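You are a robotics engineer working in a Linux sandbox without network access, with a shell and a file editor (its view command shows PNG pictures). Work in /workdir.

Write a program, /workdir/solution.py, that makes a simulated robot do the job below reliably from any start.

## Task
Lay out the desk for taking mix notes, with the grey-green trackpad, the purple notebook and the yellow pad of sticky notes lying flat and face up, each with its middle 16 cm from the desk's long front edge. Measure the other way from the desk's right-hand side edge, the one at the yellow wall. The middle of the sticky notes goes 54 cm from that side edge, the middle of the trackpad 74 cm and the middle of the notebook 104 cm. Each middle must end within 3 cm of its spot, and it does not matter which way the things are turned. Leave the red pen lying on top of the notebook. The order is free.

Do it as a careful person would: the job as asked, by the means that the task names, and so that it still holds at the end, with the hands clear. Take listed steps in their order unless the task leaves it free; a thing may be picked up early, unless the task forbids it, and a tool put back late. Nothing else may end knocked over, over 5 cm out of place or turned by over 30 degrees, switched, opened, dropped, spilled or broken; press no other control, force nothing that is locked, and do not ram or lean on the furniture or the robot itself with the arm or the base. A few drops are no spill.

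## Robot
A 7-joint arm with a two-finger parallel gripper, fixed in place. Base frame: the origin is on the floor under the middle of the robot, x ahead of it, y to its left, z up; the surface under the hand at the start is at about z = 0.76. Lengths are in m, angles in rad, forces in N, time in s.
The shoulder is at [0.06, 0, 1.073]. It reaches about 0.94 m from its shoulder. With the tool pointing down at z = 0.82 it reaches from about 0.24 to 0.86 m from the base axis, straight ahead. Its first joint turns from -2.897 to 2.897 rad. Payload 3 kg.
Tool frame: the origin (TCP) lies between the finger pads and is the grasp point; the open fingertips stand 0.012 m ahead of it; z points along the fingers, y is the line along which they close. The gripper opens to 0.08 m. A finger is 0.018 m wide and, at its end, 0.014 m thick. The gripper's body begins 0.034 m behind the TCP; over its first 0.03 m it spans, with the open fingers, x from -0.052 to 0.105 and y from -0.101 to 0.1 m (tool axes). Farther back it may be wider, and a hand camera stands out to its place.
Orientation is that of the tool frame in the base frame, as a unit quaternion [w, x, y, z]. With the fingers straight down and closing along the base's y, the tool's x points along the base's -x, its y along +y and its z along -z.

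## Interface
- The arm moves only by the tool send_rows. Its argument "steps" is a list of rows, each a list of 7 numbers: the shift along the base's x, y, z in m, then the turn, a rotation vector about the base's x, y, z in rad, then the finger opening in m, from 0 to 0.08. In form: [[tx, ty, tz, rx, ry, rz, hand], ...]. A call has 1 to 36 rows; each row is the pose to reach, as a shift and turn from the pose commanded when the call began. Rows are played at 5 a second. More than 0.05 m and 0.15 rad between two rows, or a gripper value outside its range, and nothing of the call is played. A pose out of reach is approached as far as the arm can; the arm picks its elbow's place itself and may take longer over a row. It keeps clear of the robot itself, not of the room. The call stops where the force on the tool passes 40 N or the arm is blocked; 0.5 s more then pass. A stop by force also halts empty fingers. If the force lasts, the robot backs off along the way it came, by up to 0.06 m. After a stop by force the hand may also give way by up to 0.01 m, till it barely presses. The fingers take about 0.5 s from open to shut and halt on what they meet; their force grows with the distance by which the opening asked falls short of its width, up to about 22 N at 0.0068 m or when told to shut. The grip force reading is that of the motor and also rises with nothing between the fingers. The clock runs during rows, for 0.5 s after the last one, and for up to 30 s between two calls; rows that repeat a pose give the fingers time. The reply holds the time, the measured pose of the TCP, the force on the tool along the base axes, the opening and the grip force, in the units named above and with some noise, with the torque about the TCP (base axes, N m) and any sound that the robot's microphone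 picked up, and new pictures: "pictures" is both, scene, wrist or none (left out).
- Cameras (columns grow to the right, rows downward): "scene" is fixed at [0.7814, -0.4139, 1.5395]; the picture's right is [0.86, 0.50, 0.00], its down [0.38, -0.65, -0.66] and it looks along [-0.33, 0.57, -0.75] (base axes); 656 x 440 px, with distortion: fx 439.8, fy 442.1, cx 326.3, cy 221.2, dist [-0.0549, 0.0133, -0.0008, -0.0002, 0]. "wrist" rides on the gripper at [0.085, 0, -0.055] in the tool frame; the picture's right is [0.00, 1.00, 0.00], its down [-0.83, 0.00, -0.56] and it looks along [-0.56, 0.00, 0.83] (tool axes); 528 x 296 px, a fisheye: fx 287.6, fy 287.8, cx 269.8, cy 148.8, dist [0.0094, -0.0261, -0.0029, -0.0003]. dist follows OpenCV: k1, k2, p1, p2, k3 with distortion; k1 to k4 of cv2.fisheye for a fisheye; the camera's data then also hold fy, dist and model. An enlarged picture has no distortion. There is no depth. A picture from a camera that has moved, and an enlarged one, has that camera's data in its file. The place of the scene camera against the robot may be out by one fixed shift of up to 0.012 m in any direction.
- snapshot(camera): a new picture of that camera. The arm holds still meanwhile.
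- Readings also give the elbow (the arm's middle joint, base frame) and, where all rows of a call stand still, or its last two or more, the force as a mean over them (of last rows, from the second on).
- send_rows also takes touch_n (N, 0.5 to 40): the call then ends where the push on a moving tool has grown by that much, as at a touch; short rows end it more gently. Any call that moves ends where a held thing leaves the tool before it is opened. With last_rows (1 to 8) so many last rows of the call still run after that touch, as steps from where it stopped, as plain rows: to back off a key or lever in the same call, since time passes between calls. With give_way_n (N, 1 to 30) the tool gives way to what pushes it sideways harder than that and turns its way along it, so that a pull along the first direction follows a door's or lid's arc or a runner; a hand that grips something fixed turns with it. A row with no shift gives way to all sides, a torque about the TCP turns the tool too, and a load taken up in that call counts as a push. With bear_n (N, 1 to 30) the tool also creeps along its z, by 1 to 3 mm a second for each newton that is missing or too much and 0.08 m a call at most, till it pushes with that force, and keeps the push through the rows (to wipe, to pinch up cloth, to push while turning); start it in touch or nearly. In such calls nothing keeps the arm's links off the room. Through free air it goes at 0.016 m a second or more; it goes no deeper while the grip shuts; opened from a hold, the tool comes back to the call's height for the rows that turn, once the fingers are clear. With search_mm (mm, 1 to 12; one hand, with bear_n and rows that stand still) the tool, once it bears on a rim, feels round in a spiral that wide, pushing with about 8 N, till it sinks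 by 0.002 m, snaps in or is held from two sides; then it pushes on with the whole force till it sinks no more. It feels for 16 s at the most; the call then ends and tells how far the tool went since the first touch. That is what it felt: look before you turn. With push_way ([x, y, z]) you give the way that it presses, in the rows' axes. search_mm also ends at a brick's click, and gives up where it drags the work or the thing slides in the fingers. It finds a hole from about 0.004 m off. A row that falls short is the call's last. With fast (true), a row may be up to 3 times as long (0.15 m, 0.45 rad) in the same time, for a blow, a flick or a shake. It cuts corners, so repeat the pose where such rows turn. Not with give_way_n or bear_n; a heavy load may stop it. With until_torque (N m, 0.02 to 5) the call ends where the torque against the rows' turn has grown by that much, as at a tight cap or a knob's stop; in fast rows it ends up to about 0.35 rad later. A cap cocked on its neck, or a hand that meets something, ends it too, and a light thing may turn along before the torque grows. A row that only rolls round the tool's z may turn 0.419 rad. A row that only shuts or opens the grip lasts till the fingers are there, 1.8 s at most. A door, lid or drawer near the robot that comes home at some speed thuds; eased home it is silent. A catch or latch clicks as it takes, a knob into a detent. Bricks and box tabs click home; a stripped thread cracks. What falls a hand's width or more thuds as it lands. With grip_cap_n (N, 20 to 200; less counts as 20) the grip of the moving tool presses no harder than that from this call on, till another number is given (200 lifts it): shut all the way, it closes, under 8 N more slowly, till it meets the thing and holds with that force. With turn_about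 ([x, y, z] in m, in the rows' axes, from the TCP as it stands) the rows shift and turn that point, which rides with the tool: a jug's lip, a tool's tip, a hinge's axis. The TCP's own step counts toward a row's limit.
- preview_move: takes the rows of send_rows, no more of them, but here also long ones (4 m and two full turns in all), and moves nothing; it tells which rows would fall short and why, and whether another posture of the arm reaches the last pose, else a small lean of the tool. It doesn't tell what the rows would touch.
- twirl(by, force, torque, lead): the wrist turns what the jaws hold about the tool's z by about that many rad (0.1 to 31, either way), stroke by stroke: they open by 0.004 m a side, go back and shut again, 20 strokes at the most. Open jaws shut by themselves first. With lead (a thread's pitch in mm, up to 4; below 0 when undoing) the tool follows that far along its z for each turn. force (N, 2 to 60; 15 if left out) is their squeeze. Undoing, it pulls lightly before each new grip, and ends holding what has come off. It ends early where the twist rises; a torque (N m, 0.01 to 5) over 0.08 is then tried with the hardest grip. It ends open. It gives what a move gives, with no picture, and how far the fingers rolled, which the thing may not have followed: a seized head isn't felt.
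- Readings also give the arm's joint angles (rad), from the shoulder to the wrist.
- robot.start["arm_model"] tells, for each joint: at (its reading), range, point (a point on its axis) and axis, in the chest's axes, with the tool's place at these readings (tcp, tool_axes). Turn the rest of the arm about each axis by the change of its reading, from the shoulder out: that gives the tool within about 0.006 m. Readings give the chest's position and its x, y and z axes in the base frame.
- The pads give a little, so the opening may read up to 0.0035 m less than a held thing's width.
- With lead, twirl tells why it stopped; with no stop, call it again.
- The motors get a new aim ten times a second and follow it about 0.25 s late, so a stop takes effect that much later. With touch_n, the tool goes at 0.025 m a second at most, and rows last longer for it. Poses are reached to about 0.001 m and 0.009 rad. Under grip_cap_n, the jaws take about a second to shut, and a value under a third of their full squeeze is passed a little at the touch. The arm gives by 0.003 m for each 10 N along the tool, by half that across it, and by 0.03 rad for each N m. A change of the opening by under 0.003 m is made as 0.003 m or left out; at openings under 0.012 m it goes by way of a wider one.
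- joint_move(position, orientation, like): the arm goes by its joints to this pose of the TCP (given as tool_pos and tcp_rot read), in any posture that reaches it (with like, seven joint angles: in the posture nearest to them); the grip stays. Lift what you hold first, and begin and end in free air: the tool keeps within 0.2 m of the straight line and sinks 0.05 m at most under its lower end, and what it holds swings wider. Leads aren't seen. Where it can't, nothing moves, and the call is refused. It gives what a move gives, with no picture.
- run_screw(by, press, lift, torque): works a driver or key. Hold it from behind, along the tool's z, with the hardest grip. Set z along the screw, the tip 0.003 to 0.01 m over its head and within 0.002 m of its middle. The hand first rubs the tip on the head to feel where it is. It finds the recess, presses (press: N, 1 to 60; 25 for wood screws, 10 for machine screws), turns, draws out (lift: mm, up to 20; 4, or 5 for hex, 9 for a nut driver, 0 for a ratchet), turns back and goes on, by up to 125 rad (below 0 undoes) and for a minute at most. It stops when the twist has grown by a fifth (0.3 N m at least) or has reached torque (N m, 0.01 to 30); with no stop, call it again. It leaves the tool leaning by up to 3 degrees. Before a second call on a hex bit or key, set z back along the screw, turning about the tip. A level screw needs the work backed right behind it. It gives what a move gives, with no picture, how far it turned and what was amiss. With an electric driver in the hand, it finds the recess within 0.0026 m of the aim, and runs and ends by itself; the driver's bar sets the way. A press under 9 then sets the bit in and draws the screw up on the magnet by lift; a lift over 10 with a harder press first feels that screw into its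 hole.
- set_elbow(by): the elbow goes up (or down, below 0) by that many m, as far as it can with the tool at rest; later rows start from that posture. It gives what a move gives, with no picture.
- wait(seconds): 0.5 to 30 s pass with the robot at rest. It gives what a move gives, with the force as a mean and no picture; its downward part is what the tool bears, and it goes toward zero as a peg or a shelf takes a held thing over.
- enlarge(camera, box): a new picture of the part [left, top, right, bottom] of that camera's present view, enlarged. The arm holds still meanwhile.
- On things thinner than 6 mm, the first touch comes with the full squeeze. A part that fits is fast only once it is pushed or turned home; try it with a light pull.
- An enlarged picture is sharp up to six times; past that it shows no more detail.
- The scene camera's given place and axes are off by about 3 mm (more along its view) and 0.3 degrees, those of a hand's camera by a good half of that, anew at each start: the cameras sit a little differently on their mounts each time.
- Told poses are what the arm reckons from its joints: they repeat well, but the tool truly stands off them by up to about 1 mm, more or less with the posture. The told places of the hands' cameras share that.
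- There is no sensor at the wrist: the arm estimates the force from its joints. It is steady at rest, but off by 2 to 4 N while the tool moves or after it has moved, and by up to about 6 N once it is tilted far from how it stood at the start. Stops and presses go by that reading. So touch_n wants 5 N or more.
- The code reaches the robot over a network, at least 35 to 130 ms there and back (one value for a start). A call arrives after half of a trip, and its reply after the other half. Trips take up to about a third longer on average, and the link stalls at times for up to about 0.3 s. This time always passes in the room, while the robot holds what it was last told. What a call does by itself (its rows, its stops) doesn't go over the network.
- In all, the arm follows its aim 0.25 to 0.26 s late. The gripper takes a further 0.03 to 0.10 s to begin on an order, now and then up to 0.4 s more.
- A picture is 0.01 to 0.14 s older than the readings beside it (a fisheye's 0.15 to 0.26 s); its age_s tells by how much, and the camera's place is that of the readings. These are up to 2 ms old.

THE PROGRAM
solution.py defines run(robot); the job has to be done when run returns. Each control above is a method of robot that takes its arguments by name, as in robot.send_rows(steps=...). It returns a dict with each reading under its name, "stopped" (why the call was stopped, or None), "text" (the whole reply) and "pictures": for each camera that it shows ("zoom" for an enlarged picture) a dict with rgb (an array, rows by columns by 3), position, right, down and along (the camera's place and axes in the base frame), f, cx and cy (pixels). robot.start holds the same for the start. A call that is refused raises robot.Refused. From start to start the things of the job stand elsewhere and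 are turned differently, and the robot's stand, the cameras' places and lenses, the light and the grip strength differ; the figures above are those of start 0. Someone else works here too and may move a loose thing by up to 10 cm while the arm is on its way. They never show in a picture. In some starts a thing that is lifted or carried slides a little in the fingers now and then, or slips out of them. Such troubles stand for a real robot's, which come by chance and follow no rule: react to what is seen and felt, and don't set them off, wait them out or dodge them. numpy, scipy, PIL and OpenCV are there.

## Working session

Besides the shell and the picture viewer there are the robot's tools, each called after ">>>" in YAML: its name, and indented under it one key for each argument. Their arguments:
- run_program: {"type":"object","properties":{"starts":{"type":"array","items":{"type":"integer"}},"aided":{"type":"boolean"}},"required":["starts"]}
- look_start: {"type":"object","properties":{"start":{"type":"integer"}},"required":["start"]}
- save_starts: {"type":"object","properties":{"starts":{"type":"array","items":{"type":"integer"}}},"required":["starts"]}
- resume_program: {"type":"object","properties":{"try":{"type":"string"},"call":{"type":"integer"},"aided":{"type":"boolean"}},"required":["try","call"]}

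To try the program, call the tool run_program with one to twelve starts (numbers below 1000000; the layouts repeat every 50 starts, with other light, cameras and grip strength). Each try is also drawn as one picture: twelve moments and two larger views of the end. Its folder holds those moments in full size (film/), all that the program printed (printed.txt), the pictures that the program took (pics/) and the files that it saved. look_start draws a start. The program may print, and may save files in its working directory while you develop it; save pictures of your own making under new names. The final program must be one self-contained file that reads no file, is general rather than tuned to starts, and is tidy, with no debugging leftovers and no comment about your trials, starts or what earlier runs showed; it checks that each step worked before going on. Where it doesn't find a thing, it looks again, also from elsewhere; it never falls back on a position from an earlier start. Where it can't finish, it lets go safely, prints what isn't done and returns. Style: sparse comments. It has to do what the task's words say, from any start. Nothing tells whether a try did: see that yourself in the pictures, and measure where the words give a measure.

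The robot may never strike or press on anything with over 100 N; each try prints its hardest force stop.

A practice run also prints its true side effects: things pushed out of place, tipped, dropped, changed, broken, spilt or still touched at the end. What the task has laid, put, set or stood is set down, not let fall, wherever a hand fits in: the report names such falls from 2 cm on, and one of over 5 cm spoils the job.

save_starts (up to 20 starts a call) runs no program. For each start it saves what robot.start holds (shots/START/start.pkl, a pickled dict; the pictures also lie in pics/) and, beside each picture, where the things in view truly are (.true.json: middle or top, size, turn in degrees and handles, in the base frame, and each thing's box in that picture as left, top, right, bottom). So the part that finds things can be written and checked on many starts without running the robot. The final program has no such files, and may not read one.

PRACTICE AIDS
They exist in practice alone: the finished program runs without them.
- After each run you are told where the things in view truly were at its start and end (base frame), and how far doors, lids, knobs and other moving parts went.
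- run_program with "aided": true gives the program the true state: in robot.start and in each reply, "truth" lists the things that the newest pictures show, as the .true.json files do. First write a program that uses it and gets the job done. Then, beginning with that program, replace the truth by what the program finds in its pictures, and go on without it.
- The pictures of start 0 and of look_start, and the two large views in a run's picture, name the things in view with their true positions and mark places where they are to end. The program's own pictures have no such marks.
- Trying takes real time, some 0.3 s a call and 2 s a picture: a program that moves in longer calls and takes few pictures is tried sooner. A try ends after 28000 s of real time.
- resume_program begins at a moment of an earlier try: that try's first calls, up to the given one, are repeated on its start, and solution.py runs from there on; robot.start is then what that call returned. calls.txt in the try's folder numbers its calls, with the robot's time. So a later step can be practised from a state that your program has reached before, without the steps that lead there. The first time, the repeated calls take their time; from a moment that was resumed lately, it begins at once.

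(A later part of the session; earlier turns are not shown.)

```bash
cd /workdir && mkdir -p dev && cat > dev/common.py <<'E'
import pickle,json,sys,os,glob
import numpy as np, cv2
def starts(): return sorted(int(os.path.basename(d)) for d in glob.glob('/workdir/shots/*'))
def load(s):
    st=pickle.load(open(f'/workdir/shots/{s}/start.pkl','rb'))
    t={}
    for c in('wrist','scene'):
        for th in json.load(open(f'/workdir/shots/{s}/pics/000_{c}.true.json'))['things']:
            t[th['name']]=th
    return st,t
def deskframe(t):
    d=t['desk front']; a=np.radians(d['yaw'])
    eu=-np.array([np.cos(a),np.sin(a)]); ev=np.array([eu[1],-eu[0]])
    o=np.array(d['top'][:2])-0.99*eu-0.16*ev
    return o,eu,ev
E
cat > dev/summ.py <<'E'
from common import *
for s in starts():
    st,t=load(s)
    o,eu,ev=deskframe(t)
    f=lambda p:np.round([(np.array(p[:2])-o)@eu,(np.array(p[:2])-o)@ev],3).tolist()
    y=t['desk front']['yaw']
    out=f"{s:2d} yaw{y:5.0f} rob{f([0,0])} "
    for k in('trackpad','notebook','pen','sticky notes','trackball'):
        if k in t: out+=f" {k[:6]}{f(t[k]['centre'])}{(t[k]['yaw']-y+180)%360-180:.0f} r{np.hypot(*t[k]['centre'][:2]):.2f}"
    print(out)
E
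cd dev && python3 summ.py
```

```text
 0 yaw  -90 rob[0.62, -0.36]  trackp[0.735, 0.428]0 r0.80 notebo[1.097, 0.202]0 r0.74 pen[0.732, 0.282]-139 r0.65 sticky[0.52, 0.241]-116 r0.61
 1 yaw  -90 rob[0.62, -0.36]  trackp[0.735, 0.428]0 r0.80 notebo[1.054, 0.236]0 r0.74 pen[0.641, 0.158]-175 r0.52 sticky[0.561, 0.237]-153 r0.60 trackb[0.572, 0.388]2 r0.75
 2 yaw  -90 rob[0.67, -0.41]  trackp[0.735, 0.428]0 r0.84 notebo[1.294, 0.215]0 r0.88 pen[0.979, 0.269]-123 r0.75 sticky[0.479, 0.243]107 r0.68
 3 yaw  -90 rob[0.57, -0.36]  trackp[0.735, 0.428]0 r0.81 notebo[1.228, 0.201]0 r0.86 pen[0.956, 0.168]-30 r0.65 sticky[0.49, 0.25]0 r0.62 trackb[0.572, 0.388]2 r0.75
 4 yaw  -90 rob[0.62, -0.41]  trackp[0.863, 0.268]0 r0.72 notebo[1.175, 0.192]0 r0.82 pen[1.023, 0.135]39 r0.68 sticky[0.556, 0.241]110 r0.65
 5 yaw  -90 rob[0.62, -0.36]  trackp[0.735, 0.428]0 r0.80 notebo[1.294, 0.141]0 r0.84 pen[0.772, 0.268]-101 r0.65 sticky[0.554, 0.24]121 r0.60
 6 yaw -135 rob[0.67, -0.41]  trackp[0.809, 0.287]1 r0.71 notebo[1.218, 0.229]0 r0.84 pen[0.988, 0.268]-80 r0.75 sticky[0.537, 0.245]-91 r0.67 trackb[0.572, 0.388]2 r0.80
 7 yaw  -90 rob[0.67, -0.31]  trackp[0.735, 0.428]0 r0.74 notebo[1.234, 0.238]0 r0.79 pen[0.973, 0.183]141 r0.58 sticky[0.539, 0.243]-76 r0.57
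 8 yaw  -45 rob[0.92, -0.36]  trackp[0.735, 0.429]0 r0.81 notebo[1.334, 0.287]0 r0.77 pen[0.99, 0.194]150 r0.56 sticky[0.518, 0.236]168 r0.72
 9 yaw  -90 rob[0.57, -0.31]  trackp[0.735, 0.428]0 r0.76 notebo[1.328, 0.2]0 r0.91 pen[0.96, 0.092]60 r0.56 sticky[0.507, 0.238]96 r0.55
10 yaw  -90 rob[0.57, -0.41]  trackp[0.735, 0.428]0 r0.85 notebo[1.282, 0.188]0 r0.93 pen[1.057, 0.126]75 r0.72 sticky[0.548, 0.233]-74 r0.64
11 yaw  -90 rob[0.62, -0.36]  trackp[0.789, 0.277]1 r0.66 notebo[1.413, 0.111]0 r0.92 pen[0.925, 0.073]-77 r0.53 sticky[0.549, 0.085]36 r0.45 trackb[0.572, 0.388]2 r0.75
12 yaw -135 rob[0.57, -0.31]  trackp[0.735, 0.428]0 r0.76 notebo[1.003, 0.229]0 r0.69 pen[0.893, 0.253]98 r0.65 sticky[0.489, 0.251]0 r0.57
13 yaw  -90 rob[0.67, -0.31]  trackp[0.849, 0.281]0 r0.62 notebo[1.398, 0.105]0 r0.84 pen[0.718, 0.163]-36 r0.48 sticky[0.591, 0.228]138 r0.54
14 yaw  -90 rob[0.62, -0.36]  trackp[0.829, 0.259]0 r0.65 notebo[1.188, 0.109]0 r0.74 pen[0.853, 0.101]-141 r0.52 sticky[0.494, 0.086]132 r0.46
15 yaw  -90 rob[0.62, -0.31]  trackp[0.837, 0.247]0 r0.60 notebo[1.254, 0.156]0 r0.79 pen[0.778, 0.093]-146 r0.43 sticky[0.57, 0.238]176 r0.55
16 yaw  -90 rob[0.57, -0.36]  trackp[0.735, 0.428]0 r0.81 notebo[1.225, 0.194]0 r0.86 pen[0.734, 0.234]-101 r0.62 sticky[0.596, 0.234]-18 r0.59
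17 yaw  -90 rob[0.62, -0.41]  trackp[0.735, 0.428]0 r0.85 notebo[1.129, 0.159]0 r0.76 pen[0.788, 0.138]18 r0.57 sticky[0.526, 0.233]43 r0.65
18 yaw -135 rob[0.62, -0.36]  trackp[0.735, 0.429]0 r0.80 notebo[1.341, 0.25]0 r0.94 pen[0.769, 0.214]-73 r0.59 sticky[0.518, 0.236]60 r0.60
19 yaw  -90 rob[0.62, -0.41]  trackp[0.735, 0.428]0 r0.85 notebo[1.259, 0.19]0 r0.88 pen[0.992, 0.22]-160 r0.73 sticky[0.534, 0.235]32 r0.65
20 yaw  -45 rob[0.87, -0.41]  trackp[0.815, 0.29]1 r0.70 notebo[1.341, 0.253]0 r0.81 pen[0.992, 0.255]2 r0.68 sticky[0.52, 0.238]63 r0.74
21 yaw  -90 rob[0.67, -0.36]  trackp[0.815, 0.285]1 r0.66 notebo[1.276, 0.155]0 r0.80 pen[0.977, 0.076]-90 r0.53 sticky[0.49, 0.25]0 r0.64 trackb[0.572, 0.388]2 r0.75
22 yaw  -90 rob[0.57, -0.31]  trackp[0.867, 0.287]0 r0.67 notebo[1.204, 0.202]0 r0.81 pen[0.941, 0.048]-68 r0.52 sticky[0.492, 0.229]-38 r0.54
23 yaw  -90 rob[0.57, -0.31]  trackp[0.735, 0.428]0 r0.76 notebo[1.335, 0.235]0 r0.94 pen[0.832, 0.274]114 r0.64 sticky[0.516, 0.239]131 r0.55 trackb[0.572, 0.388]2 r0.70
24 yaw  -90 rob[0.62, -0.36]  trackp[0.765, 0.289]1 r0.67 notebo[1.326, 0.235]0 r0.92 pen[1.028, 0.132]-35 r0.64 sticky[0.518, 0.235]-23 r0.60 trackb[0.572, 0.388]2 r0.75
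25 yaw  -90 rob[0.62, -0.36]  trackp[0.735, 0.428]0 r0.80 notebo[1.289, 0.226]0 r0.89 pen[0.806, 0.174]79 r0.57 sticky[0.558, 0.235]83 r0.60 trackb[0.572, 0.388]2 r0.75
26 yaw  -90 rob[0.62, -0.36]  trackp[0.88, 0.273]0 r0.68 notebo[1.37, 0.171]0 r0.92 pen[0.653, 0.162]-175 r0.52 sticky[0.538, 0.233]-89 r0.60
27 yaw  -90 rob[0.62, -0.31]  trackp[0.781, 0.287]0 r0.62 notebo[1.087, 0.235]0 r0.72 pen[0.753, 0.174]-175 r0.50 sticky[0.466, 0.167]-42 r0.50
28 yaw  -90 rob[0.57, -0.31]  trackp[0.735, 0.428]0 r0.76 notebo[1.187, 0.223]0 r0.82 pen[0.903, 0.059]53 r0.50 sticky[0.472, 0.231]-72 r0.55
29 yaw  -90 rob[0.57, -0.36]  trackp[0.735, 0.428]0 r0.81 notebo[1.276, 0.203]0 r0.90 pen[0.846, 0.137]53 r0.57 sticky[0.49, 0.25]0 r0.62 trackb[0.572, 0.388]2 r0.75
30 yaw  -90 rob[0.62, -0.31]  trackp[0.735, 0.428]0 r0.75 notebo[1.191, 0.237]0 r0.79 pen[1.037, 0.138]130 r0.61 sticky[0.49, 0.25]0 r0.57
31 yaw  -90 rob[0.67, -0.31]  trackp[0.735, 0.428]0 r0.74 notebo[1.164, 0.197]0 r0.71 pen[1.022, 0.064]119 r0.51 sticky[0.49, 0.25]0 r0.59 trackb[0.572, 0.388]2 r0.70
32 yaw  -90 rob[0.67, -0.41]  trackp[0.832, 0.272]1 r0.70 notebo[1.26, 0.076]0 r0.76 pen[1.086, 0.052]91 r0.62 sticky[0.473, 0.2]-54 r0.64
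33 yaw  -90 rob[0.57, -0.41]  trackp[0.735, 0.428]0 r0.85 notebo[1.168, 0.172]0 r0.83 pen[0.747, 0.226]-154 r0.66 sticky[0.496, 0.231]-27 r0.65 trackb[0.572, 0.388]2 r0.80
34 yaw  -90 rob[0.62, -0.31]  trackp[0.735, 0.428]0 r0.75 notebo[1.336, 0.227]0 r0.90 pen[0.865, 0.105]35 r0.48 sticky[0.49, 0.25]0 r0.57
```

```bash
cd /workdir && python3 - <<'E'
import json
for s in (1,4):
  for th in json.load(open(f'shots/{s}/pics/000_scene.true.json'))['things']:
    print(th)
E
cat > solution.py <<'E'
import numpy as np, pickle
from scipy.spatial.transform import Rotation as Rot
def R_of(q): return Rot.from_quat([q[1],q[2],q[3],q[0]])
class Arm:
    def __init__(s,robot):
        s.r=robot; s.last=robot.start
        s.p=np.array(robot.start['tool_pos']); s.R=R_of(robot.start['tcp_rot']); s.g=0.08
    def go(s,p,R,g=None,step=0.04,**kw):
        g=s.g if g is None else g
        d=np.array(p)-s.p; rv=(R*s.R.inv()).as_rotvec()
        n=int(max(1,np.ceil(np.linalg.norm(d)/step),np.ceil(np.linalg.norm(rv)/0.13)))
        rows=[[*map(float,d*i/n),*map(float,rv*i/n),g] for i in range(1,n+1)]
        s.last=s.r.send_rows(steps=rows,**kw)
        s.p=np.array(p,float); s.R=R; s.g=g
        print(s.last['text'])
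        return s.last
def down(yaw,tilt=0):
    return Rot.from_euler('z',yaw)*Rot.from_euler('y',np.pi-tilt)
def run(robot):
    a=Arm(robot); pics=[]
    def shot(box=None):
        r=robot.snapshot(camera='wrist') if box is None else robot.enlarge(camera='wrist',box=box)
        print(r['text']); pics.append(r['pictures'])
    a.go([0.55,0.2,1.2],down(0,-0.3)); shot()
    a.go([0.78,0.10,0.98],down(0,-0.3)); shot(); shot([132,40,396,188])
    a.go([0.62,0.10,0.86],down(0,0.0)); shot(); shot([132,100,396,248])
    a.go([0.62,0.10,1.0],down(0,0.0))
    a.go([0.80,-0.05,0.93],down(1.57,0.0)); shot(); shot([132,100,396,248])
    a.go([0.55,0.0,1.1],down(0,0.0))
    a.go([0.45,-0.3,1.1],down(-1.57,0.0)); shot()
    print(robot.preview_move(steps=[[0.5,0,0,0,0,0,0.08]]))
    pickle.dump(pics,open('pics.pkl','wb'))
E
```

```text
{'name': 'trackpad', 'centre': [0.788, 0.115, 0.765], 'size': [0.16, 0.115, 0.01], 'yaw': -90.0, 'tilt': 0, 'foot_top_z': [0.76, 0.77], 'box': [223, 121, 271, 155]}
{'name': 'desk front', 'top': [0.52, 0.37, 0.76], 'size': [1.04, 0.28], 'yaw': -90.0}
{'name': 'notebook', 'centre': [0.596, 0.434, 0.766], 'size': [0.155, 0.21, 0.013], 'yaw': -90.0, 'tilt': 0, 'foot_top_z': [0.76, 0.773], 'box': [210, 185, 296, 240]}
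{'name': 'pen', 'centre': [0.518, 0.021, 0.765], 'size': [0.142, 0.012, 0.01], 'yaw': 95.0, 'tilt': 0, 'foot_top_z': [0.76, 0.77], 'box': [321, 127, 332, 150]}
{'name': 'sticky notes', 'centre': [0.597, -0.059, 0.765], 'size': [0.076, 0.076, 0.01], 'yaw': 117.0, 'tilt': 0, 'foot_top_z': [0.76, 0.77], 'box': [303, 114, 325, 130]}
{'name': 'menu click button', 'centre': [0.71, -0.079, 0.776], 'handles': [[0.709, -0.085, 0.781]], 'moves': 'slides', 'axis': [0.0, 0.0, -1.0], 'now': -0.0, 'shut_open': [0.0, 0.001], 'box': [280, 105, 301, 118]}
{'name': 'main click button', 'centre': [0.707, -0.017, 0.776], 'handles': [[0.706, -0.015, 0.781]], 'moves': 'slides', 'axis': [0.0, 0.0, -1.0], 'now': -0.0, 'shut_open': [0.0, 0.001], 'box': [269, 113, 297, 126]}
{'name': 'trackball ball', 'centre': [0.753, -0.045, 0.795], 'size': [0.055, 0.055, 0.055], 'yaw': -90.0, 'tilt': 0, 'foot_top_z': [0.768, 0.823], 'box': [267, 102, 281, 114]}
{'name': 'trackball', 'centre': [0.748, -0.048, 0.776], 'size': [0.122, 0.161, 0.031], 'yaw': -88.0, 'tilt': 0, 'foot_top_z': [0.76, 0.791], 'box': [252, 103, 301, 128]}
{'name': 'cassette', 'centre': [0.44, -0.33, 0.766], 'size': [0.1, 0.064, 0.012], 'yaw': -83.0, 'tilt': 0, 'foot_top_z': [0.76, 0.772], 'box': [364, 86, 382, 102]}
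{'name': 'cassette', 'centre': [0.56, -0.34, 0.766], 'size': [0.1, 0.064, 0.012], 'yaw': -102.0, 'tilt': 0, 'foot_top_z': [0.76, 0.772], 'box': [334, 80, 359, 96]}
{'name': 'trackpad click plate', 'centre': [0.786, 0.115, 0.768], 'handles': [[0.786, 0.115, 0.769]], 'moves': 'slides', 'axis': [0.04, 0.0, -1.0], 'now': -0.0, 'shut_open': [0.0, 0.001], 'box': [224, 122, 269, 153]}
{'name': 'backup drive', 'centre': [0.7, -0.375, 0.765], 'size': [0.07, 0.1, 0.01], 'yaw': -82.0, 'tilt': 0, 'foot_top_z': [0.76, 0.769], 'box': [306, 73, 331, 85]}
{'name': 'keypad enter key', 'centre': [0.738, 0.213, 0.767], 'handles': [[0.738, 0.213, 0.768]], 'moves': 'slides', 'axis': [0.04, 0.0, -1.0], 'now': -0.0, 'shut_open': [0.0, 0.001]}
{'name': 'keypad tab key', 'centre': [0.756, 0.213, 0.767], 'handles': [[0.756, 0.213, 0.769]], 'moves': 'slides', 'axis': [0.04, 0.0, -1.0], 'now': -0.0, 'shut_open': [0.0, 0.001]}
{'name': 'treble b key', 'centre': [0.893, 0.065, 0.817], 'handles': [[0.866, 0.067, 0.821]], 'moves': 'turns', 'axis': [0.01, -1.0, 0.0], 'pivot': [1.016, 0.068, 0.816], 'now': -0.0, 'shut_open': [0.0, 3.0], 'box': [215, 107, 240, 117]}
{'name': 'trackpad', 'centre': [0.678, 0.243, 0.765], 'size': [0.16, 0.115, 0.01], 'yaw': -90.0, 'tilt': 0, 'foot_top_z': [0.76, 0.77], 'box': [250, 172, 290, 208]}
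{'name': 'desk front', 'top': [0.57, 0.37, 0.76], 'size': [1.04, 0.28], 'yaw': -90.0}
{'name': 'notebook', 'centre': [0.602, 0.555, 0.766], 'size': [0.155, 0.21, 0.013], 'yaw': -90.0, 'tilt': 0, 'foot_top_z': [0.76, 0.773], 'box': [259, 237, 348, 294]}
{'name': 'pen', 'centre': [0.545, 0.403, 0.765], 'size': [0.142, 0.012, 0.01], 'yaw': -51.0, 'tilt': 0, 'foot_top_z': [0.76, 0.77], 'box': [300, 209, 337, 234]}
{'name': 'sticky notes', 'centre': [0.651, -0.064, 0.765], 'size': [0.076, 0.076, 0.01], 'yaw': 20.0, 'tilt': 0, 'foot_top_z': [0.76, 0.77], 'box': [262, 128, 290, 145]}
{'name': 'trackpad click plate', 'centre': [0.676, 0.243, 0.768], 'handles': [[0.675, 0.243, 0.769]], 'moves': 'slides', 'axis': [0.04, 0.0, -1.0], 'now': -0.0, 'shut_open': [0.0, 0.001], 'box': [253, 172, 289, 206]}
{'name': 'keypad enter key', 'centre': [0.788, 0.212, 0.767], 'handles': [[0.788, 0.212, 0.768]], 'moves': 'slides', 'axis': [0.04, 0.0, -1.0], 'now': -0.0, 'shut_open': [0.0, 0.001]}
{'name': 'keypad full-stop key', 'centre': [0.788, 0.231, 0.767], 'handles': [[0.788, 0.231, 0.768]], 'moves': 'slides', 'axis': [0.04, 0.0, -1.0], 'now': -0.0, 'shut_open': [0.0, 0.001]}
{'name': 'main click button', 'centre': [0.757, -0.017, 0.776], 'handles': [[0.756, -0.015, 0.781]], 'moves': 'slides', 'axis': [0.0, 0.0, -1.0], 'now': -0.0, 'shut_open': [0.0, 0.001], 'box': [233, 135, 258, 149]}
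{'name': 'keypad zero key', 'centre': [0.788, 0.258, 0.767], 'handles': [[0.788, 0.258, 0.768]], 'moves': 'slides', 'axis': [0.04, 0.0, -1.0], 'now': -0.0, 'shut_open': [0.0, 0.001], 'box': [230, 190, 236, 198]}
{'name': 'keypad tab key', 'centre': [0.806, 0.213, 0.767], 'handles': [[0.806, 0.213, 0.769]], 'moves': 'slides', 'axis': [0.04, 0.0, -1.0], 'now': -0.0, 'shut_open': [0.0, 0.001]}
{'name': 'keypad three key', 'centre': [0.806, 0.231, 0.767], 'handles': [[0.806, 0.231, 0.769]], 'moves': 'slides', 'axis': [0.04, 0.0, -1.0], 'now': -0.0, 'shut_open': [0.0, 0.001]}
{'name': 'right arrow key', 'centre': [0.787, 0.29, 0.767], 'handles': [[0.787, 0.29, 0.768]], 'moves': 'slides', 'axis': [0.04, 0.0, -1.0], 'now': -0.0, 'shut_open': [0.0, 0.001], 'box': [230, 199, 236, 203]}
{'name': 'keypad two key', 'centre': [0.806, 0.249, 0.767], 'handles': [[0.806, 0.249, 0.769]], 'moves': 'slides', 'axis': [0.04, 0.0, -1.0], 'now': -0.0, 'shut_open': [0.0, 0.001]}
{'name': 'keypad one key', 'centre': [0.806, 0.267, 0.767], 'handles': [[0.806, 0.267, 0.769]], 'moves': 'slides', 'axis': [0.04, 0.0, -1.0], 'now': -0.0, 'shut_open': [0.0, 0.001]}
{'name': 'down arrow key', 'centre': [0.787, 0.308, 0.767], 'handles': [[0.787, 0.308, 0.768]], 'moves': 'slides', 'axis': [0.04, 0.0, -1.0], 'now': -0.0, 'shut_open': [0.0, 0.001]}
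```

>>> run_program:
  starts: [0]
  aided: true

```text
start 0: the program ran to its end; ended at 18 s after 16 calls; force stops 0; side effects: none; picture: runs/003_start0/film.png
truly, at the start (base frame, m): trackpad middle [0.788, 0.115, 0.765], turned -90.0 degrees; desk front top [0.52, 0.37, 0.76], turned -90.0 degrees; notebook middle [0.562, 0.477, 0.766], turned -90.0 degrees; pen middle [0.642, 0.112, 0.765], turned 131.0 degrees; sticky notes middle [0.601, -0.1, 0.765], turned 154.0 degrees; left arrow key middle [0.737, 0.326, 0.767], slid to -0.0 (shut 0.0, open 0.001); second control key middle [0.736, 0.353, 0.767], slid to -0.0 (shut 0.0, open 0.001); down arrow key middle [0.737, 0.308, 0.767], slid to -0.0 (shut 0.0, open 0.001); right arrow key middle [0.737, 0.29, 0.767], slid to -0.0 (shut 0.0, open 0.001); menu key middle [0.736, 0.378, 0.767], slid to -0.0 (shut 0.0, open 0.001); second alt key middle [0.736, 0.401, 0.767], slid to -0.0 (shut 0.0, open 0.001); keypad zero key middle [0.738, 0.258, 0.767], slid to -0.0 (shut 0.0, open 0.001); keypad full-stop key middle [0.738, 0.231, 0.767], slid to -0.0 (shut 0.0, open 0.001); up arrow key middle [0.755, 0.308, 0.767], slid to -0.0 (shut 0.0, open 0.001); second shift key middle [0.754, 0.365, 0.767], slid to -0.0 (shut 0.0, open 0.001); keypad enter key middle [0.738, 0.212, 0.767], slid to -0.0 (shut 0.0, open 0.001)
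truly, at the end (base frame, m): trackpad middle [0.788, 0.115, 0.765], turned -90.0 degrees; desk front top [0.52, 0.37, 0.76], turned -90.0 degrees; notebook middle [0.562, 0.477, 0.766], turned -90.0 degrees; pen middle [0.642, 0.112, 0.765], turned 131.0 degrees; sticky notes middle [0.601, -0.1, 0.765], turned 154.0 degrees; cassette middle [0.44, -0.33, 0.766], turned -83.0 degrees; tape rewind key middle [0.408, -0.478, 0.81], slid to -0.0 (shut 0.0, open 0.003); cassette middle [0.56, -0.34, 0.766], turned -102.0 degrees; cassette lid middle [0.502, -0.522, 0.815], turned to 0.3 degrees (shut 0.0, open 100.0); tape play key middle [0.408, -0.522, 0.81], slid to -0.0 (shut 0.0, open 0.003); cassette player middle [0.512, -0.522, 0.787], turned -90.0 degrees; tape eject key middle [0.451, -0.574, 0.815], turned to -0.0 degrees (shut 0.0, open 12.0); tape stop key middle [0.408, -0.566, 0.81], slid to -0.0 (shut 0.0, open 0.003); backup drive middle [0.7, -0.375, 0.765], turned -82.0 degrees; copy button middle [0.724, -0.482, 0.808], slid to -0.0 (shut 0.0, open 0.002)
truly, parts that move: left arrow key slides from 0 (shut) to 1 (open) mm: -0 at the start, -0 to -0 on the way, -0 at the end; second control key slides from 0 (shut) to 1 (open) mm: -0 at the start, -0 to -0 on the way, -0 at the end; down arrow key slides from 0 (shut) to 1 (open) mm: -0 at the start, -0 to -0 on the way, -0 at the end; right arrow key slides from 0 (shut) to 1 (open) mm: -0 at the start, -0 to -0 on the way, -0 at the end; menu key slides from 0 (shut) to 1 (open) mm: -0 at the start, -0 to -0 on the way, -0 at the end; second alt key slides from 0 (shut) to 1 (open) mm: -0 at the start, -0 to -0 on the way, -0 at the end; keypad zero key slides from 0 (shut) to 1 (open) mm: -0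 at the start, -0 to -0 on the way, -0 at the end; keypad full-stop key slides from 0 (shut) to 1 (open) mm: -0 at the start, -0 to -0 on the way, -0 at the end
'row 1 (row 1: the arm is stretched; short by 0.183 m and 0.0 rad; no clear posture reaches the last pose from here)', 'truth': [{'name': 'trackpad', 'centre': [0.788, 0.115, 0.765], 'size': [0.16, 0.115, 0.01], 'yaw': -90.0, 'tilt': 0, 'foot_top_z': [0.76, 0.77]}, {'name': 'desk front', 'top': [0.52, 0.37, 0.76], 'size': [1.04, 0.28], 'yaw': -90.0}, {'name': 'notebook', 'centre': [0.562, 0.477, 0.766], 'size': [0.155, 0.21, 0.013], 'yaw': -90.0, 'tilt': 0, 'foot_top_z': [0.76, 0.773]}, {'name': 'pen', 'centre': [0.642, 0.112, 0.765], 'size': [0.142, 0.012, 0.01], 'yaw': 131.0, 'tilt': 0, 'foot_top_z': [0.76, 0.77]}, {'name': 'sticky notes', 'centre': [0.601, -0.1, 0.765], 'size': [0.076, 0.076, 0.01], 'yaw': 154.0, 'tilt': 0, 'foot_top_z': [0.76, 0.77]}, {'name': 'cassette', 'centre': [0.44, -0.33, 0.766], 'size': [0.1, 0.064, 0.012], 'yaw': -83.0, 'tilt': 0, 'foot_top_z': [0.76, 0.772]}, {'name': 'tape rewind key', 'centre': [0.408, -0.478, 0.81], 'handles': [[0.408, -0.478, 0.813]], 'moves': 'slides', 'axis': [0.0, 0.0, -1.0], 'now': -0.0, 'shut_open': [0.0, 0.003]}, {'name': 'cassette', 'centre': [0.56, -0.34, 0.766], 'size': [0.1, 0.064, 0.012], 'yaw': -102.0, 'tilt': 0, 'foot_top_z': [0.76, 0.772]}, {'name': 'cassette lid', 'centre': [0.502, -0.522, 0.815], 'handles': [[0.461, -0.522, 0.815]], 'moves': 'turns', 'axis': [0.0, 1.0, 0.0], 'pivot': [0.546, -0.522, 0.817], 'now': 0.3, 'shut_open': [0.0, 100.0]}, {'name': 'tape play key', 'centre': [0.408, -0.522, 0.81], 'handles': [[0.408, -0.522, 0.813]], 'moves': 'slides', 'axis': [0.0, 0.0, -1.0], 'now': -0.0, 'shut_open': [0.0, 0.003]}, {'name': 'cassette player',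 'centre': [0.512, -0.522, 0.787], 'size': [0.156, 0.25, 0.054], 'yaw': -90.0, 'tilt': 0, 'foot_top_z': [0.76, 0.814]}, {'name': 'tape eject key', 'centre': [0.451, -0.574, 0.815], 'handles': [[0.444, -0.574, 0.816]], 'moves': 'turns', 'axis': [0.0, -1.0, 0.0], 'pivot': [0.464, -0.574, 0.801], 'now': -0.0, 'shut_open': [0.0, 12.0]}, {'name': 'tape stop key', 'centre': [0.408, -0.566, 0.81], 'handles': [[0.408, -0.566, 0.813]], 'moves': 'slides', 'axis': [0.0, 0.0, -1.0], 'now': -0.0, 'shut_open': [0.0, 0.003]}, {'name': 'backup drive', 'centre': [0.7, -0.375, 0.765], 'size': [0.07, 0.1, 0.01], 'yaw': -82.0, 'tilt': 0, 'foot_top_z': [0.76, 0.769]}, {'name': 'copy button', 'centre': [0.724, -0.482, 0.808], 'handles': [[0.724, -0.482, 0.809]], 'moves': 'slides', 'axis': [0.0, 0.0, -1.0], 'now': -0.0, 'shut_open': [0.0, 0.002]}], 'pictures': {}}
```

```bash
cd /workdir/runs/003_start0 && ls . pics film && cat calls.txt | cut -c1-200 && head -c 3500 printed.txt
```

```text
.:
calls.txt
film
film.png
pics
pics.pkl
printed.txt
solution.py

film:
00_0s.png
01_0s.png
02_7s.png
03_7s.png
04_7s.png
05_7s.png
06_15s.png
07_15s.png
08_15s.png
09_15s.png
10_18s.png
11_18s.png

pics:
000_scene.json
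000_scene.png
000_wrist.json
000_wrist.png
002_wrist.json
002_wrist.png
004_wrist.json
004_wrist.png
005_zoom.json
005_zoom.png
008_wrist.json
008_wrist.png
009_zoom.json
009_zoom.png
012_wrist.json
012_wrist.png
013_zoom.json
013_zoom.png
017_wrist.json
017_wrist.png
1 2.2 s send_rows
2 2.3 s snapshot
3 4.8 s send_rows
4 4.9 s snapshot
5 5.0 s enlarge
6 6.9 s send_rows
7 6.9 s snapshot
8 7.0 s enlarge
9 8.4 s send_rows
10 11.6 s send_rows
11 11.7 s snapshot
12 11.7 s enlarge
13 14.9 s send_rows
14 18.1 s send_rows
15 18.2 s snapshot
16 18.2 s preview_move
clock: 2.2
tool_pos: [0.5497, 0.1995, 1.1995]
tcp_rot: [-0.148, -0.002, 0.989, 0.0]
wrist_force: [-0.7, -0.9, 0.2]
ft_torque: [0.01, -0.05, 0.07]
grip_width: 0.0801
finger_force: 0.1
joint angles: [0.489, 0.089, -0.15, 1.588, 0.11, 1.745, 0.335]
elbow: [0.162, 0.04, 1.38]
joints allow a turn about the tool's z of: [1.745, -4.014]
chest position: [0.0003, 0.0001, 1.0731]
chest axes: [[1.0, 0.0, -0.0002], [0.0, 1.0, -0.0001], [0.0002, 0.0001, 1.0]]
taken
clock: 4.8
tool_pos: [0.7798, 0.0993, 0.9794]
tcp_rot: [-0.149, -0.002, 0.989, -0.001]
wrist_force: [-1.7, -3.0, 1.7]
ft_torque: [0.27, -0.14, 0.14]
grip_width: 0.0801
finger_force: 0.0
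joint angles: [0.197, 1.016, -0.175, 0.691, 0.173, 1.742, 0.082]
elbow: [0.3679, 0.0471, 1.171]
joints allow a turn about the tool's z of: [2.094, -3.84]
chest position: [0.0003, -0.0, 1.0731]
chest axes: [[1.0, -0.0001, -0.0001], [0.0001, 1.0, 0.0], [0.0001, 0.0, 1.0]]
taken
1.76 times; it has an f, cx and cy of its own
clock: 6.9
tool_pos: [0.6195, 0.0994, 0.8602]
tcp_rot: [0.001, 0.0, 1.0, 0.0]
wrist_force: [0.1, -3.3, 0.8]
ft_torque: [0.37, -0.18, 0.24]
grip_width: 0.0801
finger_force: 0.0
joint angles: [0.424, 0.391, -0.244, 2.154, 0.161, 0.611, 0.066]
elbow: [0.2449, 0.0619, 1.3349]
joints allow a turn about the tool's z of: [2.618, -4.538]
chest position: [0.0001, -0.0, 1.0731]
chest axes: [[1.0, 0.0, 0.0], [0.0, 1.0, 0.0], [0.0, 0.0, 1.0]]
taken
1.77 times; it has an f, cx and cy of its own
clock: 8.4
tool_pos: [0.6198, 0.0999, 0.9996]
tcp_rot: [0.0, 0.0, 1.0, -0.001]
wrist_force: [-0.3, -3.1, 0.7]
ft_torque: [0.49, -0.06, 0.23]
grip_width: 0.0801
finger_force: 0.0
joint angles: [0.447, 0.145, -0.278, 2.084, 0.049, 0.918, 0.143]
elbow: [0.1819, 0.0331, 1.374]
joints allow a turn about the tool's z of: [1.92, -3.84]
chest position: [0.0002, -0.0, 1.0731]
chest axes: [[1.0, 0.0, -0.0001], [0.0, 1.0, 0.0], [0.0001, 0.0, 1.0]]
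clock: 11.6
tool_pos: [0.7999, -0.0489, 0.9298]
tcp_rot: [0.002, 0.708, -0.706, -0.002]
wrist_force: [-1.0, -3.7, 1.7]
ft_torque: [0.45, -0.14, 0.22]
grip_width: 0.0801
finger_force: 0.0
joint angles: [0.01, 0.761, -0.108, 1.302, 0.084, 1.087, -1.679]
elbow: [0.3381, -0.0061, 1.245]
joints allow a turn about the tool's z of: [4.014, -2.094]
chest position: [0.0001, 0.0001, 1.0731]
chest axes: [[1.0, -0.0001, 0.0001], [0.0001, 1.0, -0.0001], [-0.0001, 0.0001, 1.0]]
taken
1.77 times; it has an f, cx and cy of its own
clock: 14.9
tool_pos: [0.5498, -0.0004, 1.0998]
tcp_rot: [0.002, 0.002, 1.0, -0.001]
wrist_force: [-1.3, -3.7, -1.1]
ft_torque: [0.53, 0.02, -0.11]
grip_width: 0.0801
finger_force: 0.0
joint angles: [0.234, -0.201, -0.222, 2.217, -0.051, 1.119, 0.044]
elbow: [0.0801, -0.014, 1.3991]
joints allow a turn about the tool's z of: [2.094, -4.363]
chest position: [0.0002, -0.0, 1.0731]
chest axes: [[1.0, 0.0, -0.0001], [0.0, 1.0, 0.0], [0.0001, 0.0, 1.0]]
clock: 18.1
tool_pos: [0.4494, -0.3, 1.0995]
tcp_rot: [0.0, 0.707, 0.707, 0.001]
wrist_force: [-0.6, -2.4, 1.8]
ft_torque: [0.38, -0.17, 0.17]
grip_width: 0.0801
finger_force: 0.2
joint angles: [-0.176, -0.211, -0.454, 2.208, -0.101, 1.126, 0.993]
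elbow: [0.0602, -0.037, 1.398]
joints allow a turn about the tool's z of: [1.047, -5.236]
chest position: [0.0001, 0.0001, 1.0731]
chest axes: [[1.0, 0.0, 0.0001], [0.0, 1.0, -0.0001], [-0.0001, 0.0001, 1.0]]
taken
{'stopped': None, 'text': 'would fall short: row 1 (row 1: the arm is stretched; short by 0.183 m and 0.0 rad; no clear posture reaches the last pose from here)', 'would
```

View /workdir/runs/003_start0/film.png

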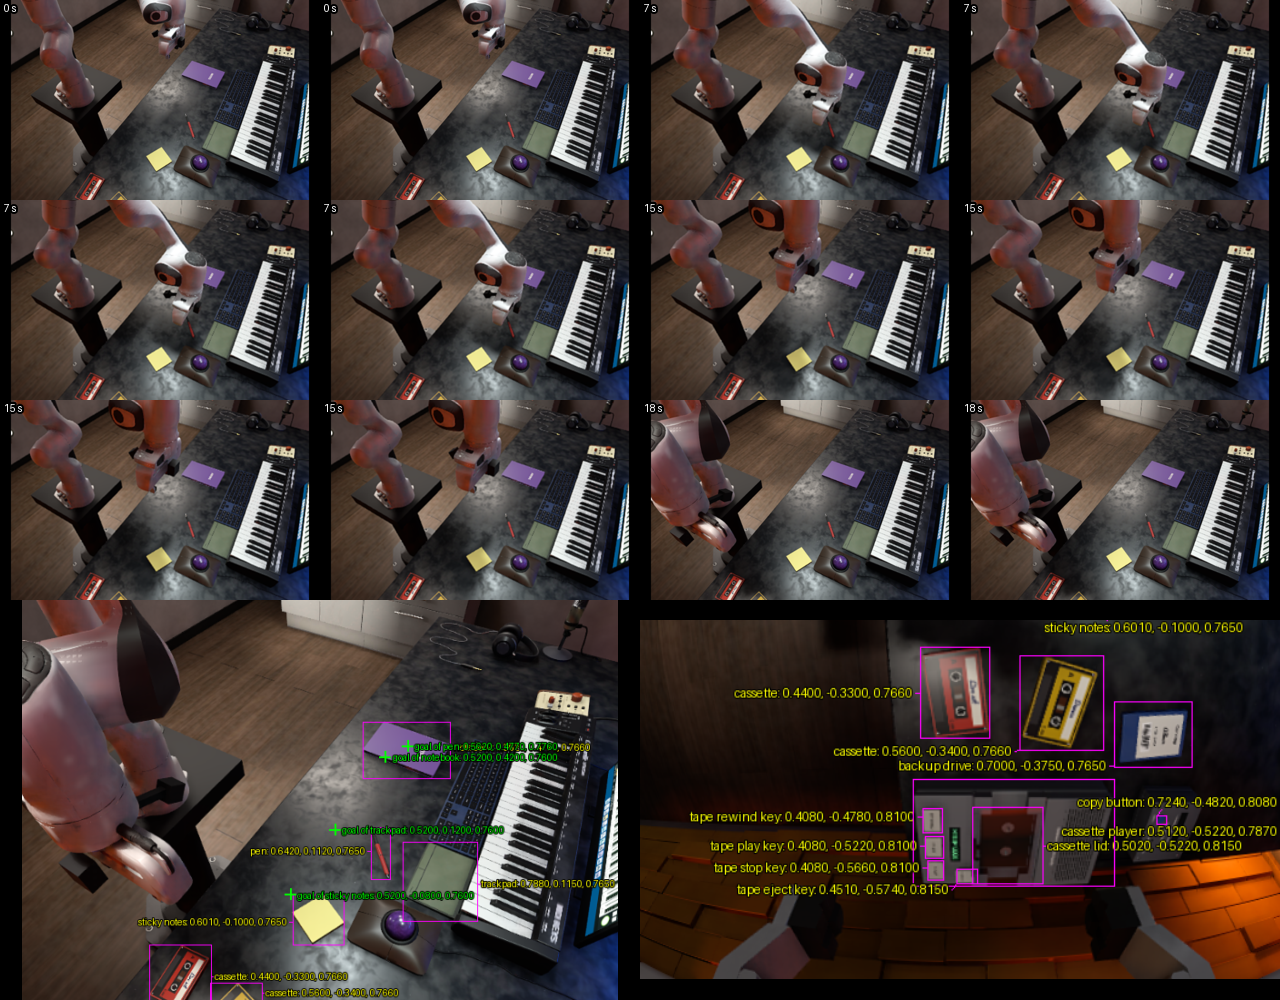

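```bash
cd /workdir/runs/003_start0 && python3 -c "
import cv2,numpy as np
fs=['002_wrist','004_wrist','005_zoom','008_wrist','009_zoom','012_wrist','013_zoom','017_wrist']
ims=[cv2.imread(f'pics/{f}.png') for f in fs]
print([i.shape for i in ims])
ims=[cv2.resize(i,(660,370)) for i in ims]
cv2.imwrite('/tmp/a.png',np.vstack([np.hstack(ims[i:i+2]) for i in range(0,8,2)]))
"; cat pics/005_zoom.json
```

```text
[(296, 528, 3), (296, 528, 3), (528, 528, 3), (296, 528, 3), (528, 528, 3), (296, 528, 3), (528, 528, 3), (296, 528, 3)]
{"position": [0.7148, 0.1, 1.0571], "right": [-0.0031, 1.0, -0.0004], "down": [0.9557, 0.0031, 0.2943], "along": [0.2943, 0.0005, -0.9557], "f": 505.6, "cx": 277.3, "cy": 335.8, "age_s": 0.204}
```

View /tmp/a.png

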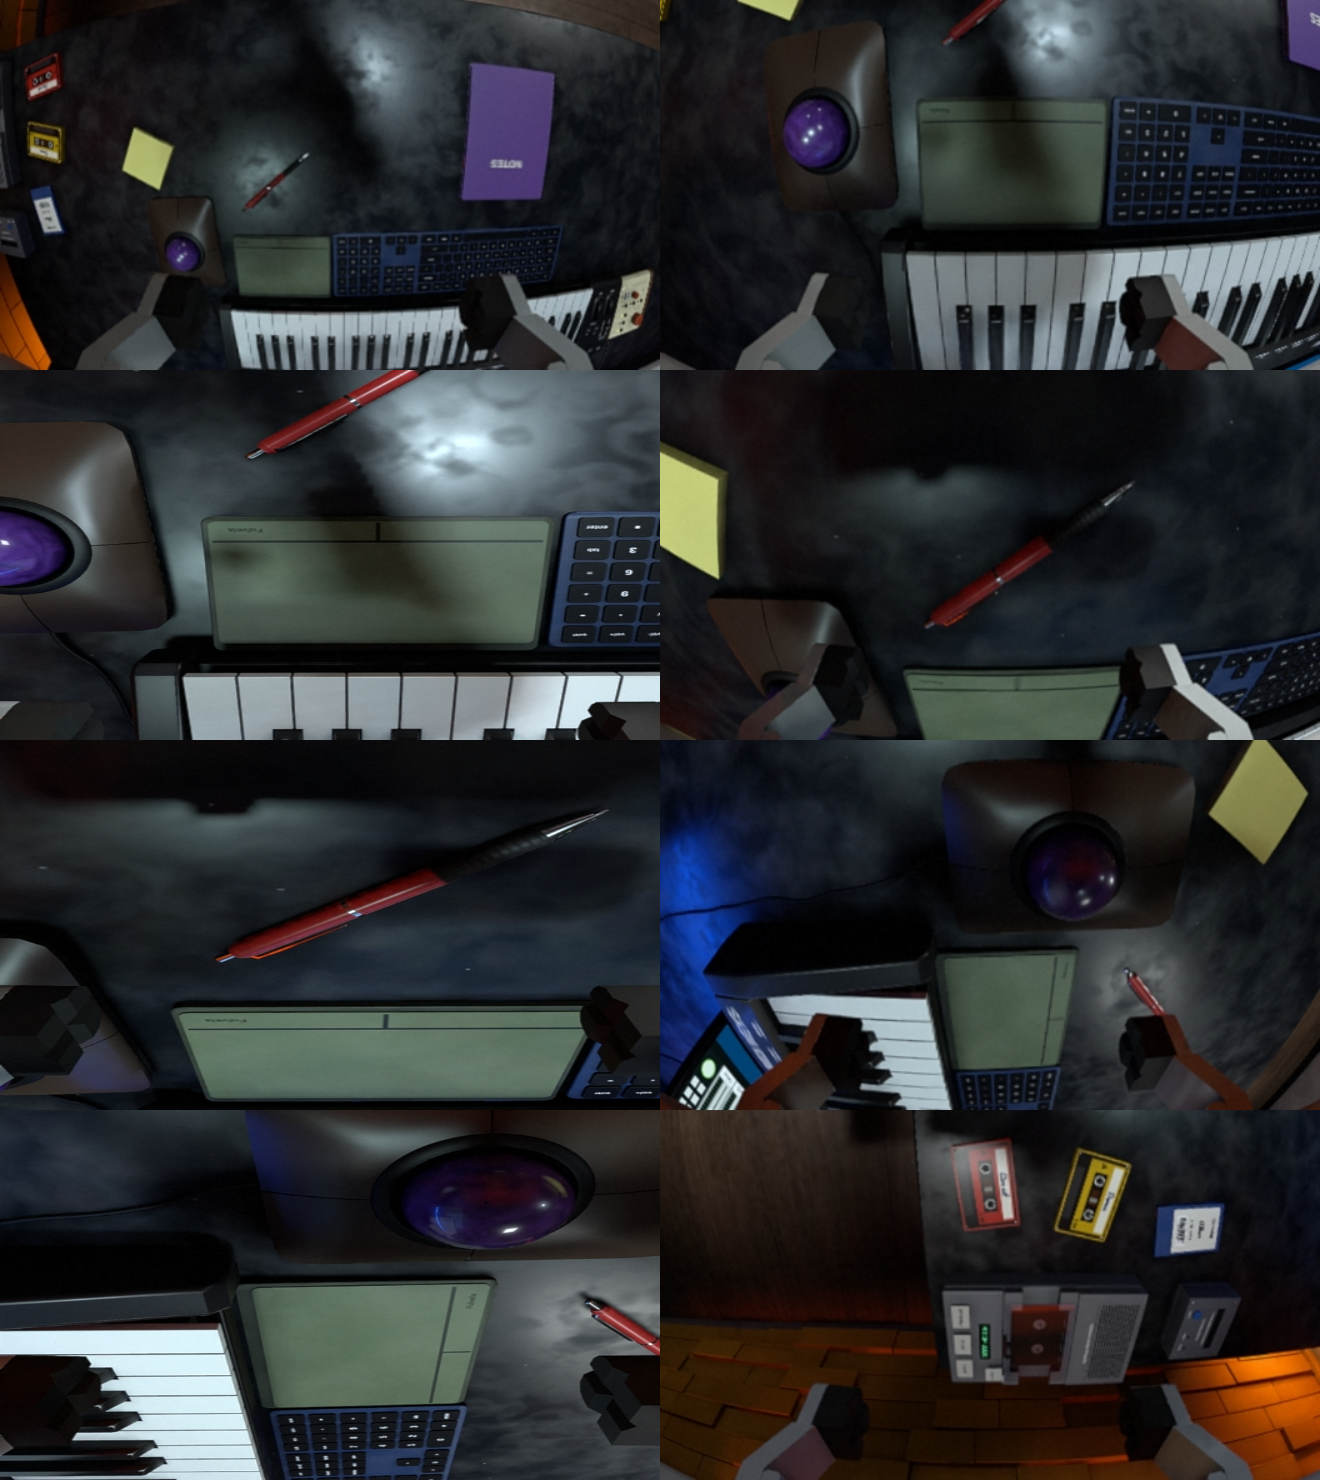

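```bash
cd /workdir/dev && cat >> common.py <<'E'
def project(c,P):
    P=np.asarray(P,float)
    d=P-np.asarray(c['position'])
    x,y,z=d@np.asarray(c['right']),d@np.asarray(c['down']),d@np.asarray(c['along'])
    k=c.get('dist'); fy=c.get('fy',c['f'])
    if c.get('model')=='fisheye':
        r=np.hypot(x,y)+1e-12; t=np.arctan2(r,z)
        td=t*(1+k[0]*t**2+k[1]*t**4+k[2]*t**6+k[3]*t**8)
        a,b=x/r*td,y/r*td; ok=t<1.25
    else:
        ok=z>1e-3; z=np.where(ok,z,1); a,b=x/z,y/z
        if k is not None:
            r2=a*a+b*b; ok=ok&(r2<1.6); g=1+k[0]*r2+k[1]*r2**2+k[4]*r2**3
            a,b=a*g+2*k[2]*a*b+k[3]*(r2+2*a*a),b*g+k[2]*(r2+2*b*b)+2*k[3]*a*b
    return np.where(ok,c['f']*a+c['cx'],-1e4),np.where(ok,fy*b+c['cy'],-1e4)
def loadpic(p):
    c=json.load(open(p+'.json')); c['rgb']=cv2.imread(p+'.png')[...,::-1].copy(); return c
def ortho(c,x0,x1,y0,y1,z,res):
    xs=np.arange(x1,x0,-res); ys=np.arange(y1,y0,-res)
    X,Y=np.meshgrid(xs,ys,indexing='ij')
    u,v=project(c,np.stack([X,Y,np.full_like(X,z)],-1))
    return cv2.remap(c['rgb'],u.astype('f4'),v.astype('f4'),cv2.INTER_CUBIC)
def gam(im,g=0.6): return (255*(im/255.)**g).astype('u1')
def grid(im,x1,y1,res,step=0.01):
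    im=im.copy()
    for i in np.arange(0,im.shape[0],step/res):
        cv2.line(im,(0,int(i)),(8,int(i)),(255,255,0),1); cv2.putText(im,f'{x1-i*res:.2f}',(10,int(i)+4),0,0.35,(255,255,0))
    for j in np.arange(0,im.shape[1],step/res):
        cv2.line(im,(int(j),0),(int(j),8),(255,255,0),1); cv2.putText(im,f'{y1-j*res:.2f}',(int(j)-10,20),0,0.35,(255,255,0))
    return im
E
python3 -c "
from common import *
a=[]
for f in('005_zoom','013_zoom'):
    c=loadpic('../runs/003_start0/pics/'+f)
    a.append(grid(gam(ortho(c,0.70,0.90,-0.02,0.22,0.769,0.0003),0.5),0.90,0.22,0.0003,0.02))
cv2.imwrite('/tmp/a.png',np.hstack(a)[...,::-1])
"
```

```text
(no output)
```

View /tmp/a.png

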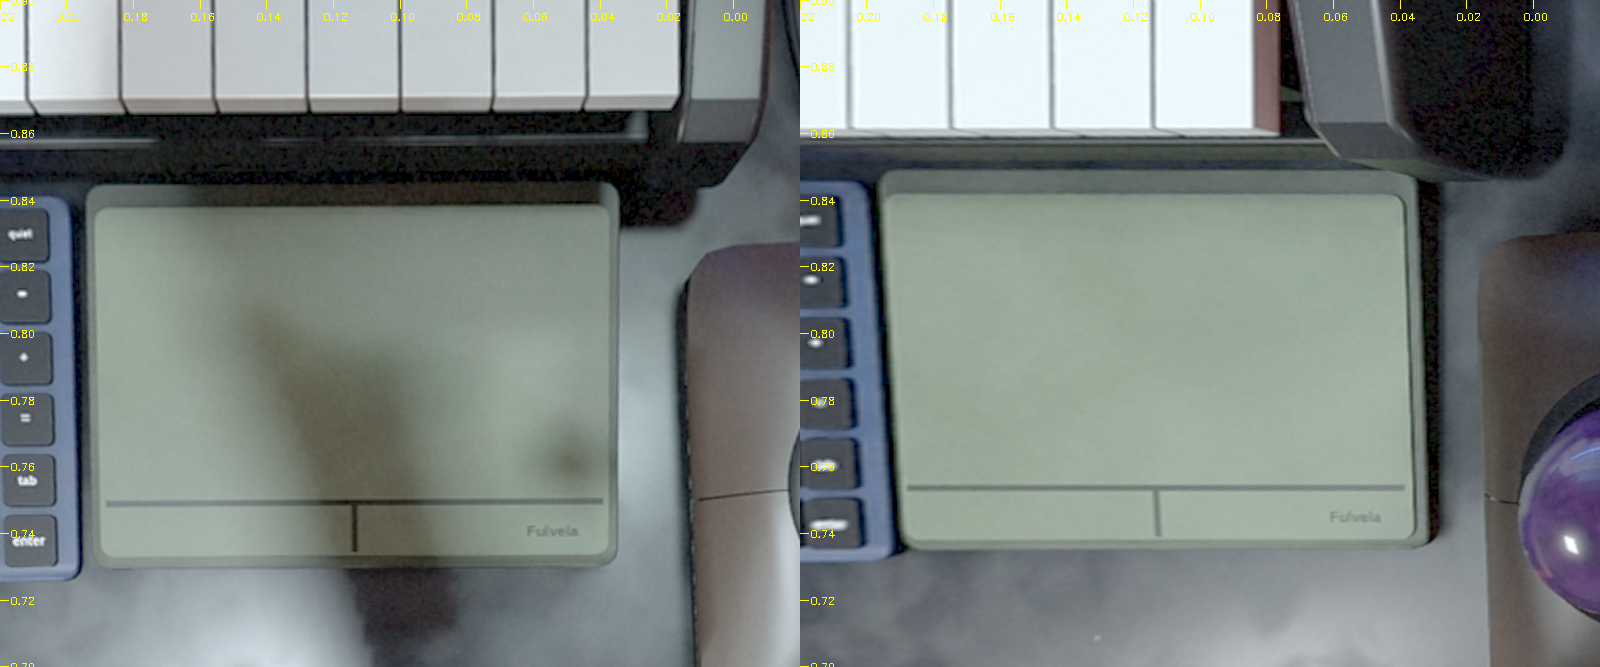

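```bash
cd /workdir && cat > dev/lib.py <<'E'
import numpy as np, pickle
from scipy.spatial.transform import Rotation as Rot
def R_of(q): return Rot.from_quat([q[1],q[2],q[3],q[0]])
def project(c,P):
    d=np.asarray(P,float)-c['position']
    return c['f']*(d@c['right'])/(d@c['along'])+c['cx'],c['f']*(d@c['down'])/(d@c['along'])+c['cy']
class Arm:
    def __init__(s,robot):
        s.r=robot; s.last=robot.start
        s.p=np.array(robot.start['tool_pos']); s.R=R_of(robot.start['tcp_rot']); s.g=0.08
    def go(s,p,R=None,g=None,step=0.04,hold=0,say=True,**kw):
        g=s.g if g is None else g; R=s.R if R is None else R
        d=np.array(p)-s.p; rv=(R*s.R.inv()).as_rotvec()
        n=int(max(1,np.ceil(np.linalg.norm(d)/step),np.ceil(np.linalg.norm(rv)/0.13)))
        rows=[[*map(float,d*i/n),*map(float,rv*i/n),g] for i in range(1,n+1)]
        rows+=[rows[-1]]*hold
        s.last=r=s.r.send_rows(steps=rows,**kw)
        s.p=np.array(p,float); s.R=R; s.g=g
        if r['stopped']: s.p=np.array(r['tool_pos']); s.R=R_of(r['tcp_rot'])
        if say: print('cmd',np.round(p,4),'at',r['tool_pos'],'F',r['wrist_force'],'w',r['grip_width'],r['stopped'] or '',{k:v for k,v in r.items() if 'sound' in k or 'mean' in k or 'hear' in k} or '')
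        return r
    def true(s,name):
        for t in s.last['truth']:
            if t['name']==name: return t
    def zoom(s,P,half):
        c=s.r.start['pictures']['scene']; u,v=project(c,P)
        u=np.clip(u,half,656-half); v=np.clip(v,half,440-half)
        return s.r.enlarge(camera='scene',box=[int(u-half),int(v-half),int(u+half),int(v+half)])
def down(yaw,tilt=0,roll=0):
    """tilt>0: fingers point outward along yaw"""
    return Rot.from_euler('z',yaw)*Rot.from_euler('y',np.pi-tilt)*Rot.from_euler('z',roll)
E
cat > dev/e1.py <<'E'
def run(robot):
    a=Arm(robot)
    c=robot.start['pictures']['scene']
    # hand side-on to the camera
    P=np.array([0.55,0.55,1.1])
    a.go(P,down(np.pi/2,np.pi/2*0+0.0),g=0.0); a.zoom(P+[0,0,0.04],70)
    a.go(P,down(0,0.0),g=0.0); a.zoom(P+[0,0,0.04],70); a.zoom(P,30)
    a.go(P,down(np.pi/2,-0.6),g=0.0); a.zoom(P+[0,0,0.04],70); a.zoom(P,30)
    a.go(P,down(0,0)); a.go(P,Rot.from_euler('x',-0.6)*down(0,0),g=0.04); a.zoom(P+[0,0,0.04],70); a.zoom(P,30)
    a.go([0.678,0.243,0.9],down(0),g=0)
    a.go([0.678,0.243,0.79],hold=3)
    print(a.last['text'])
    for z in np.arange(0.784,0.7775,-0.0004):
        a.go([0.678,0.243,z],hold=3); print('   ',a.true('trackpad click plate'))
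    print(a.last['text'])
    a.go([0.628,0.243,z],hold=3,step=0.005); print(a.true('trackpad'))
    a.go([0.628,0.243,0.85],pictures='scene'); print(a.true('trackpad'))
E
cat dev/lib.py dev/e1.py > solution.py
```

```text
(no output)
```

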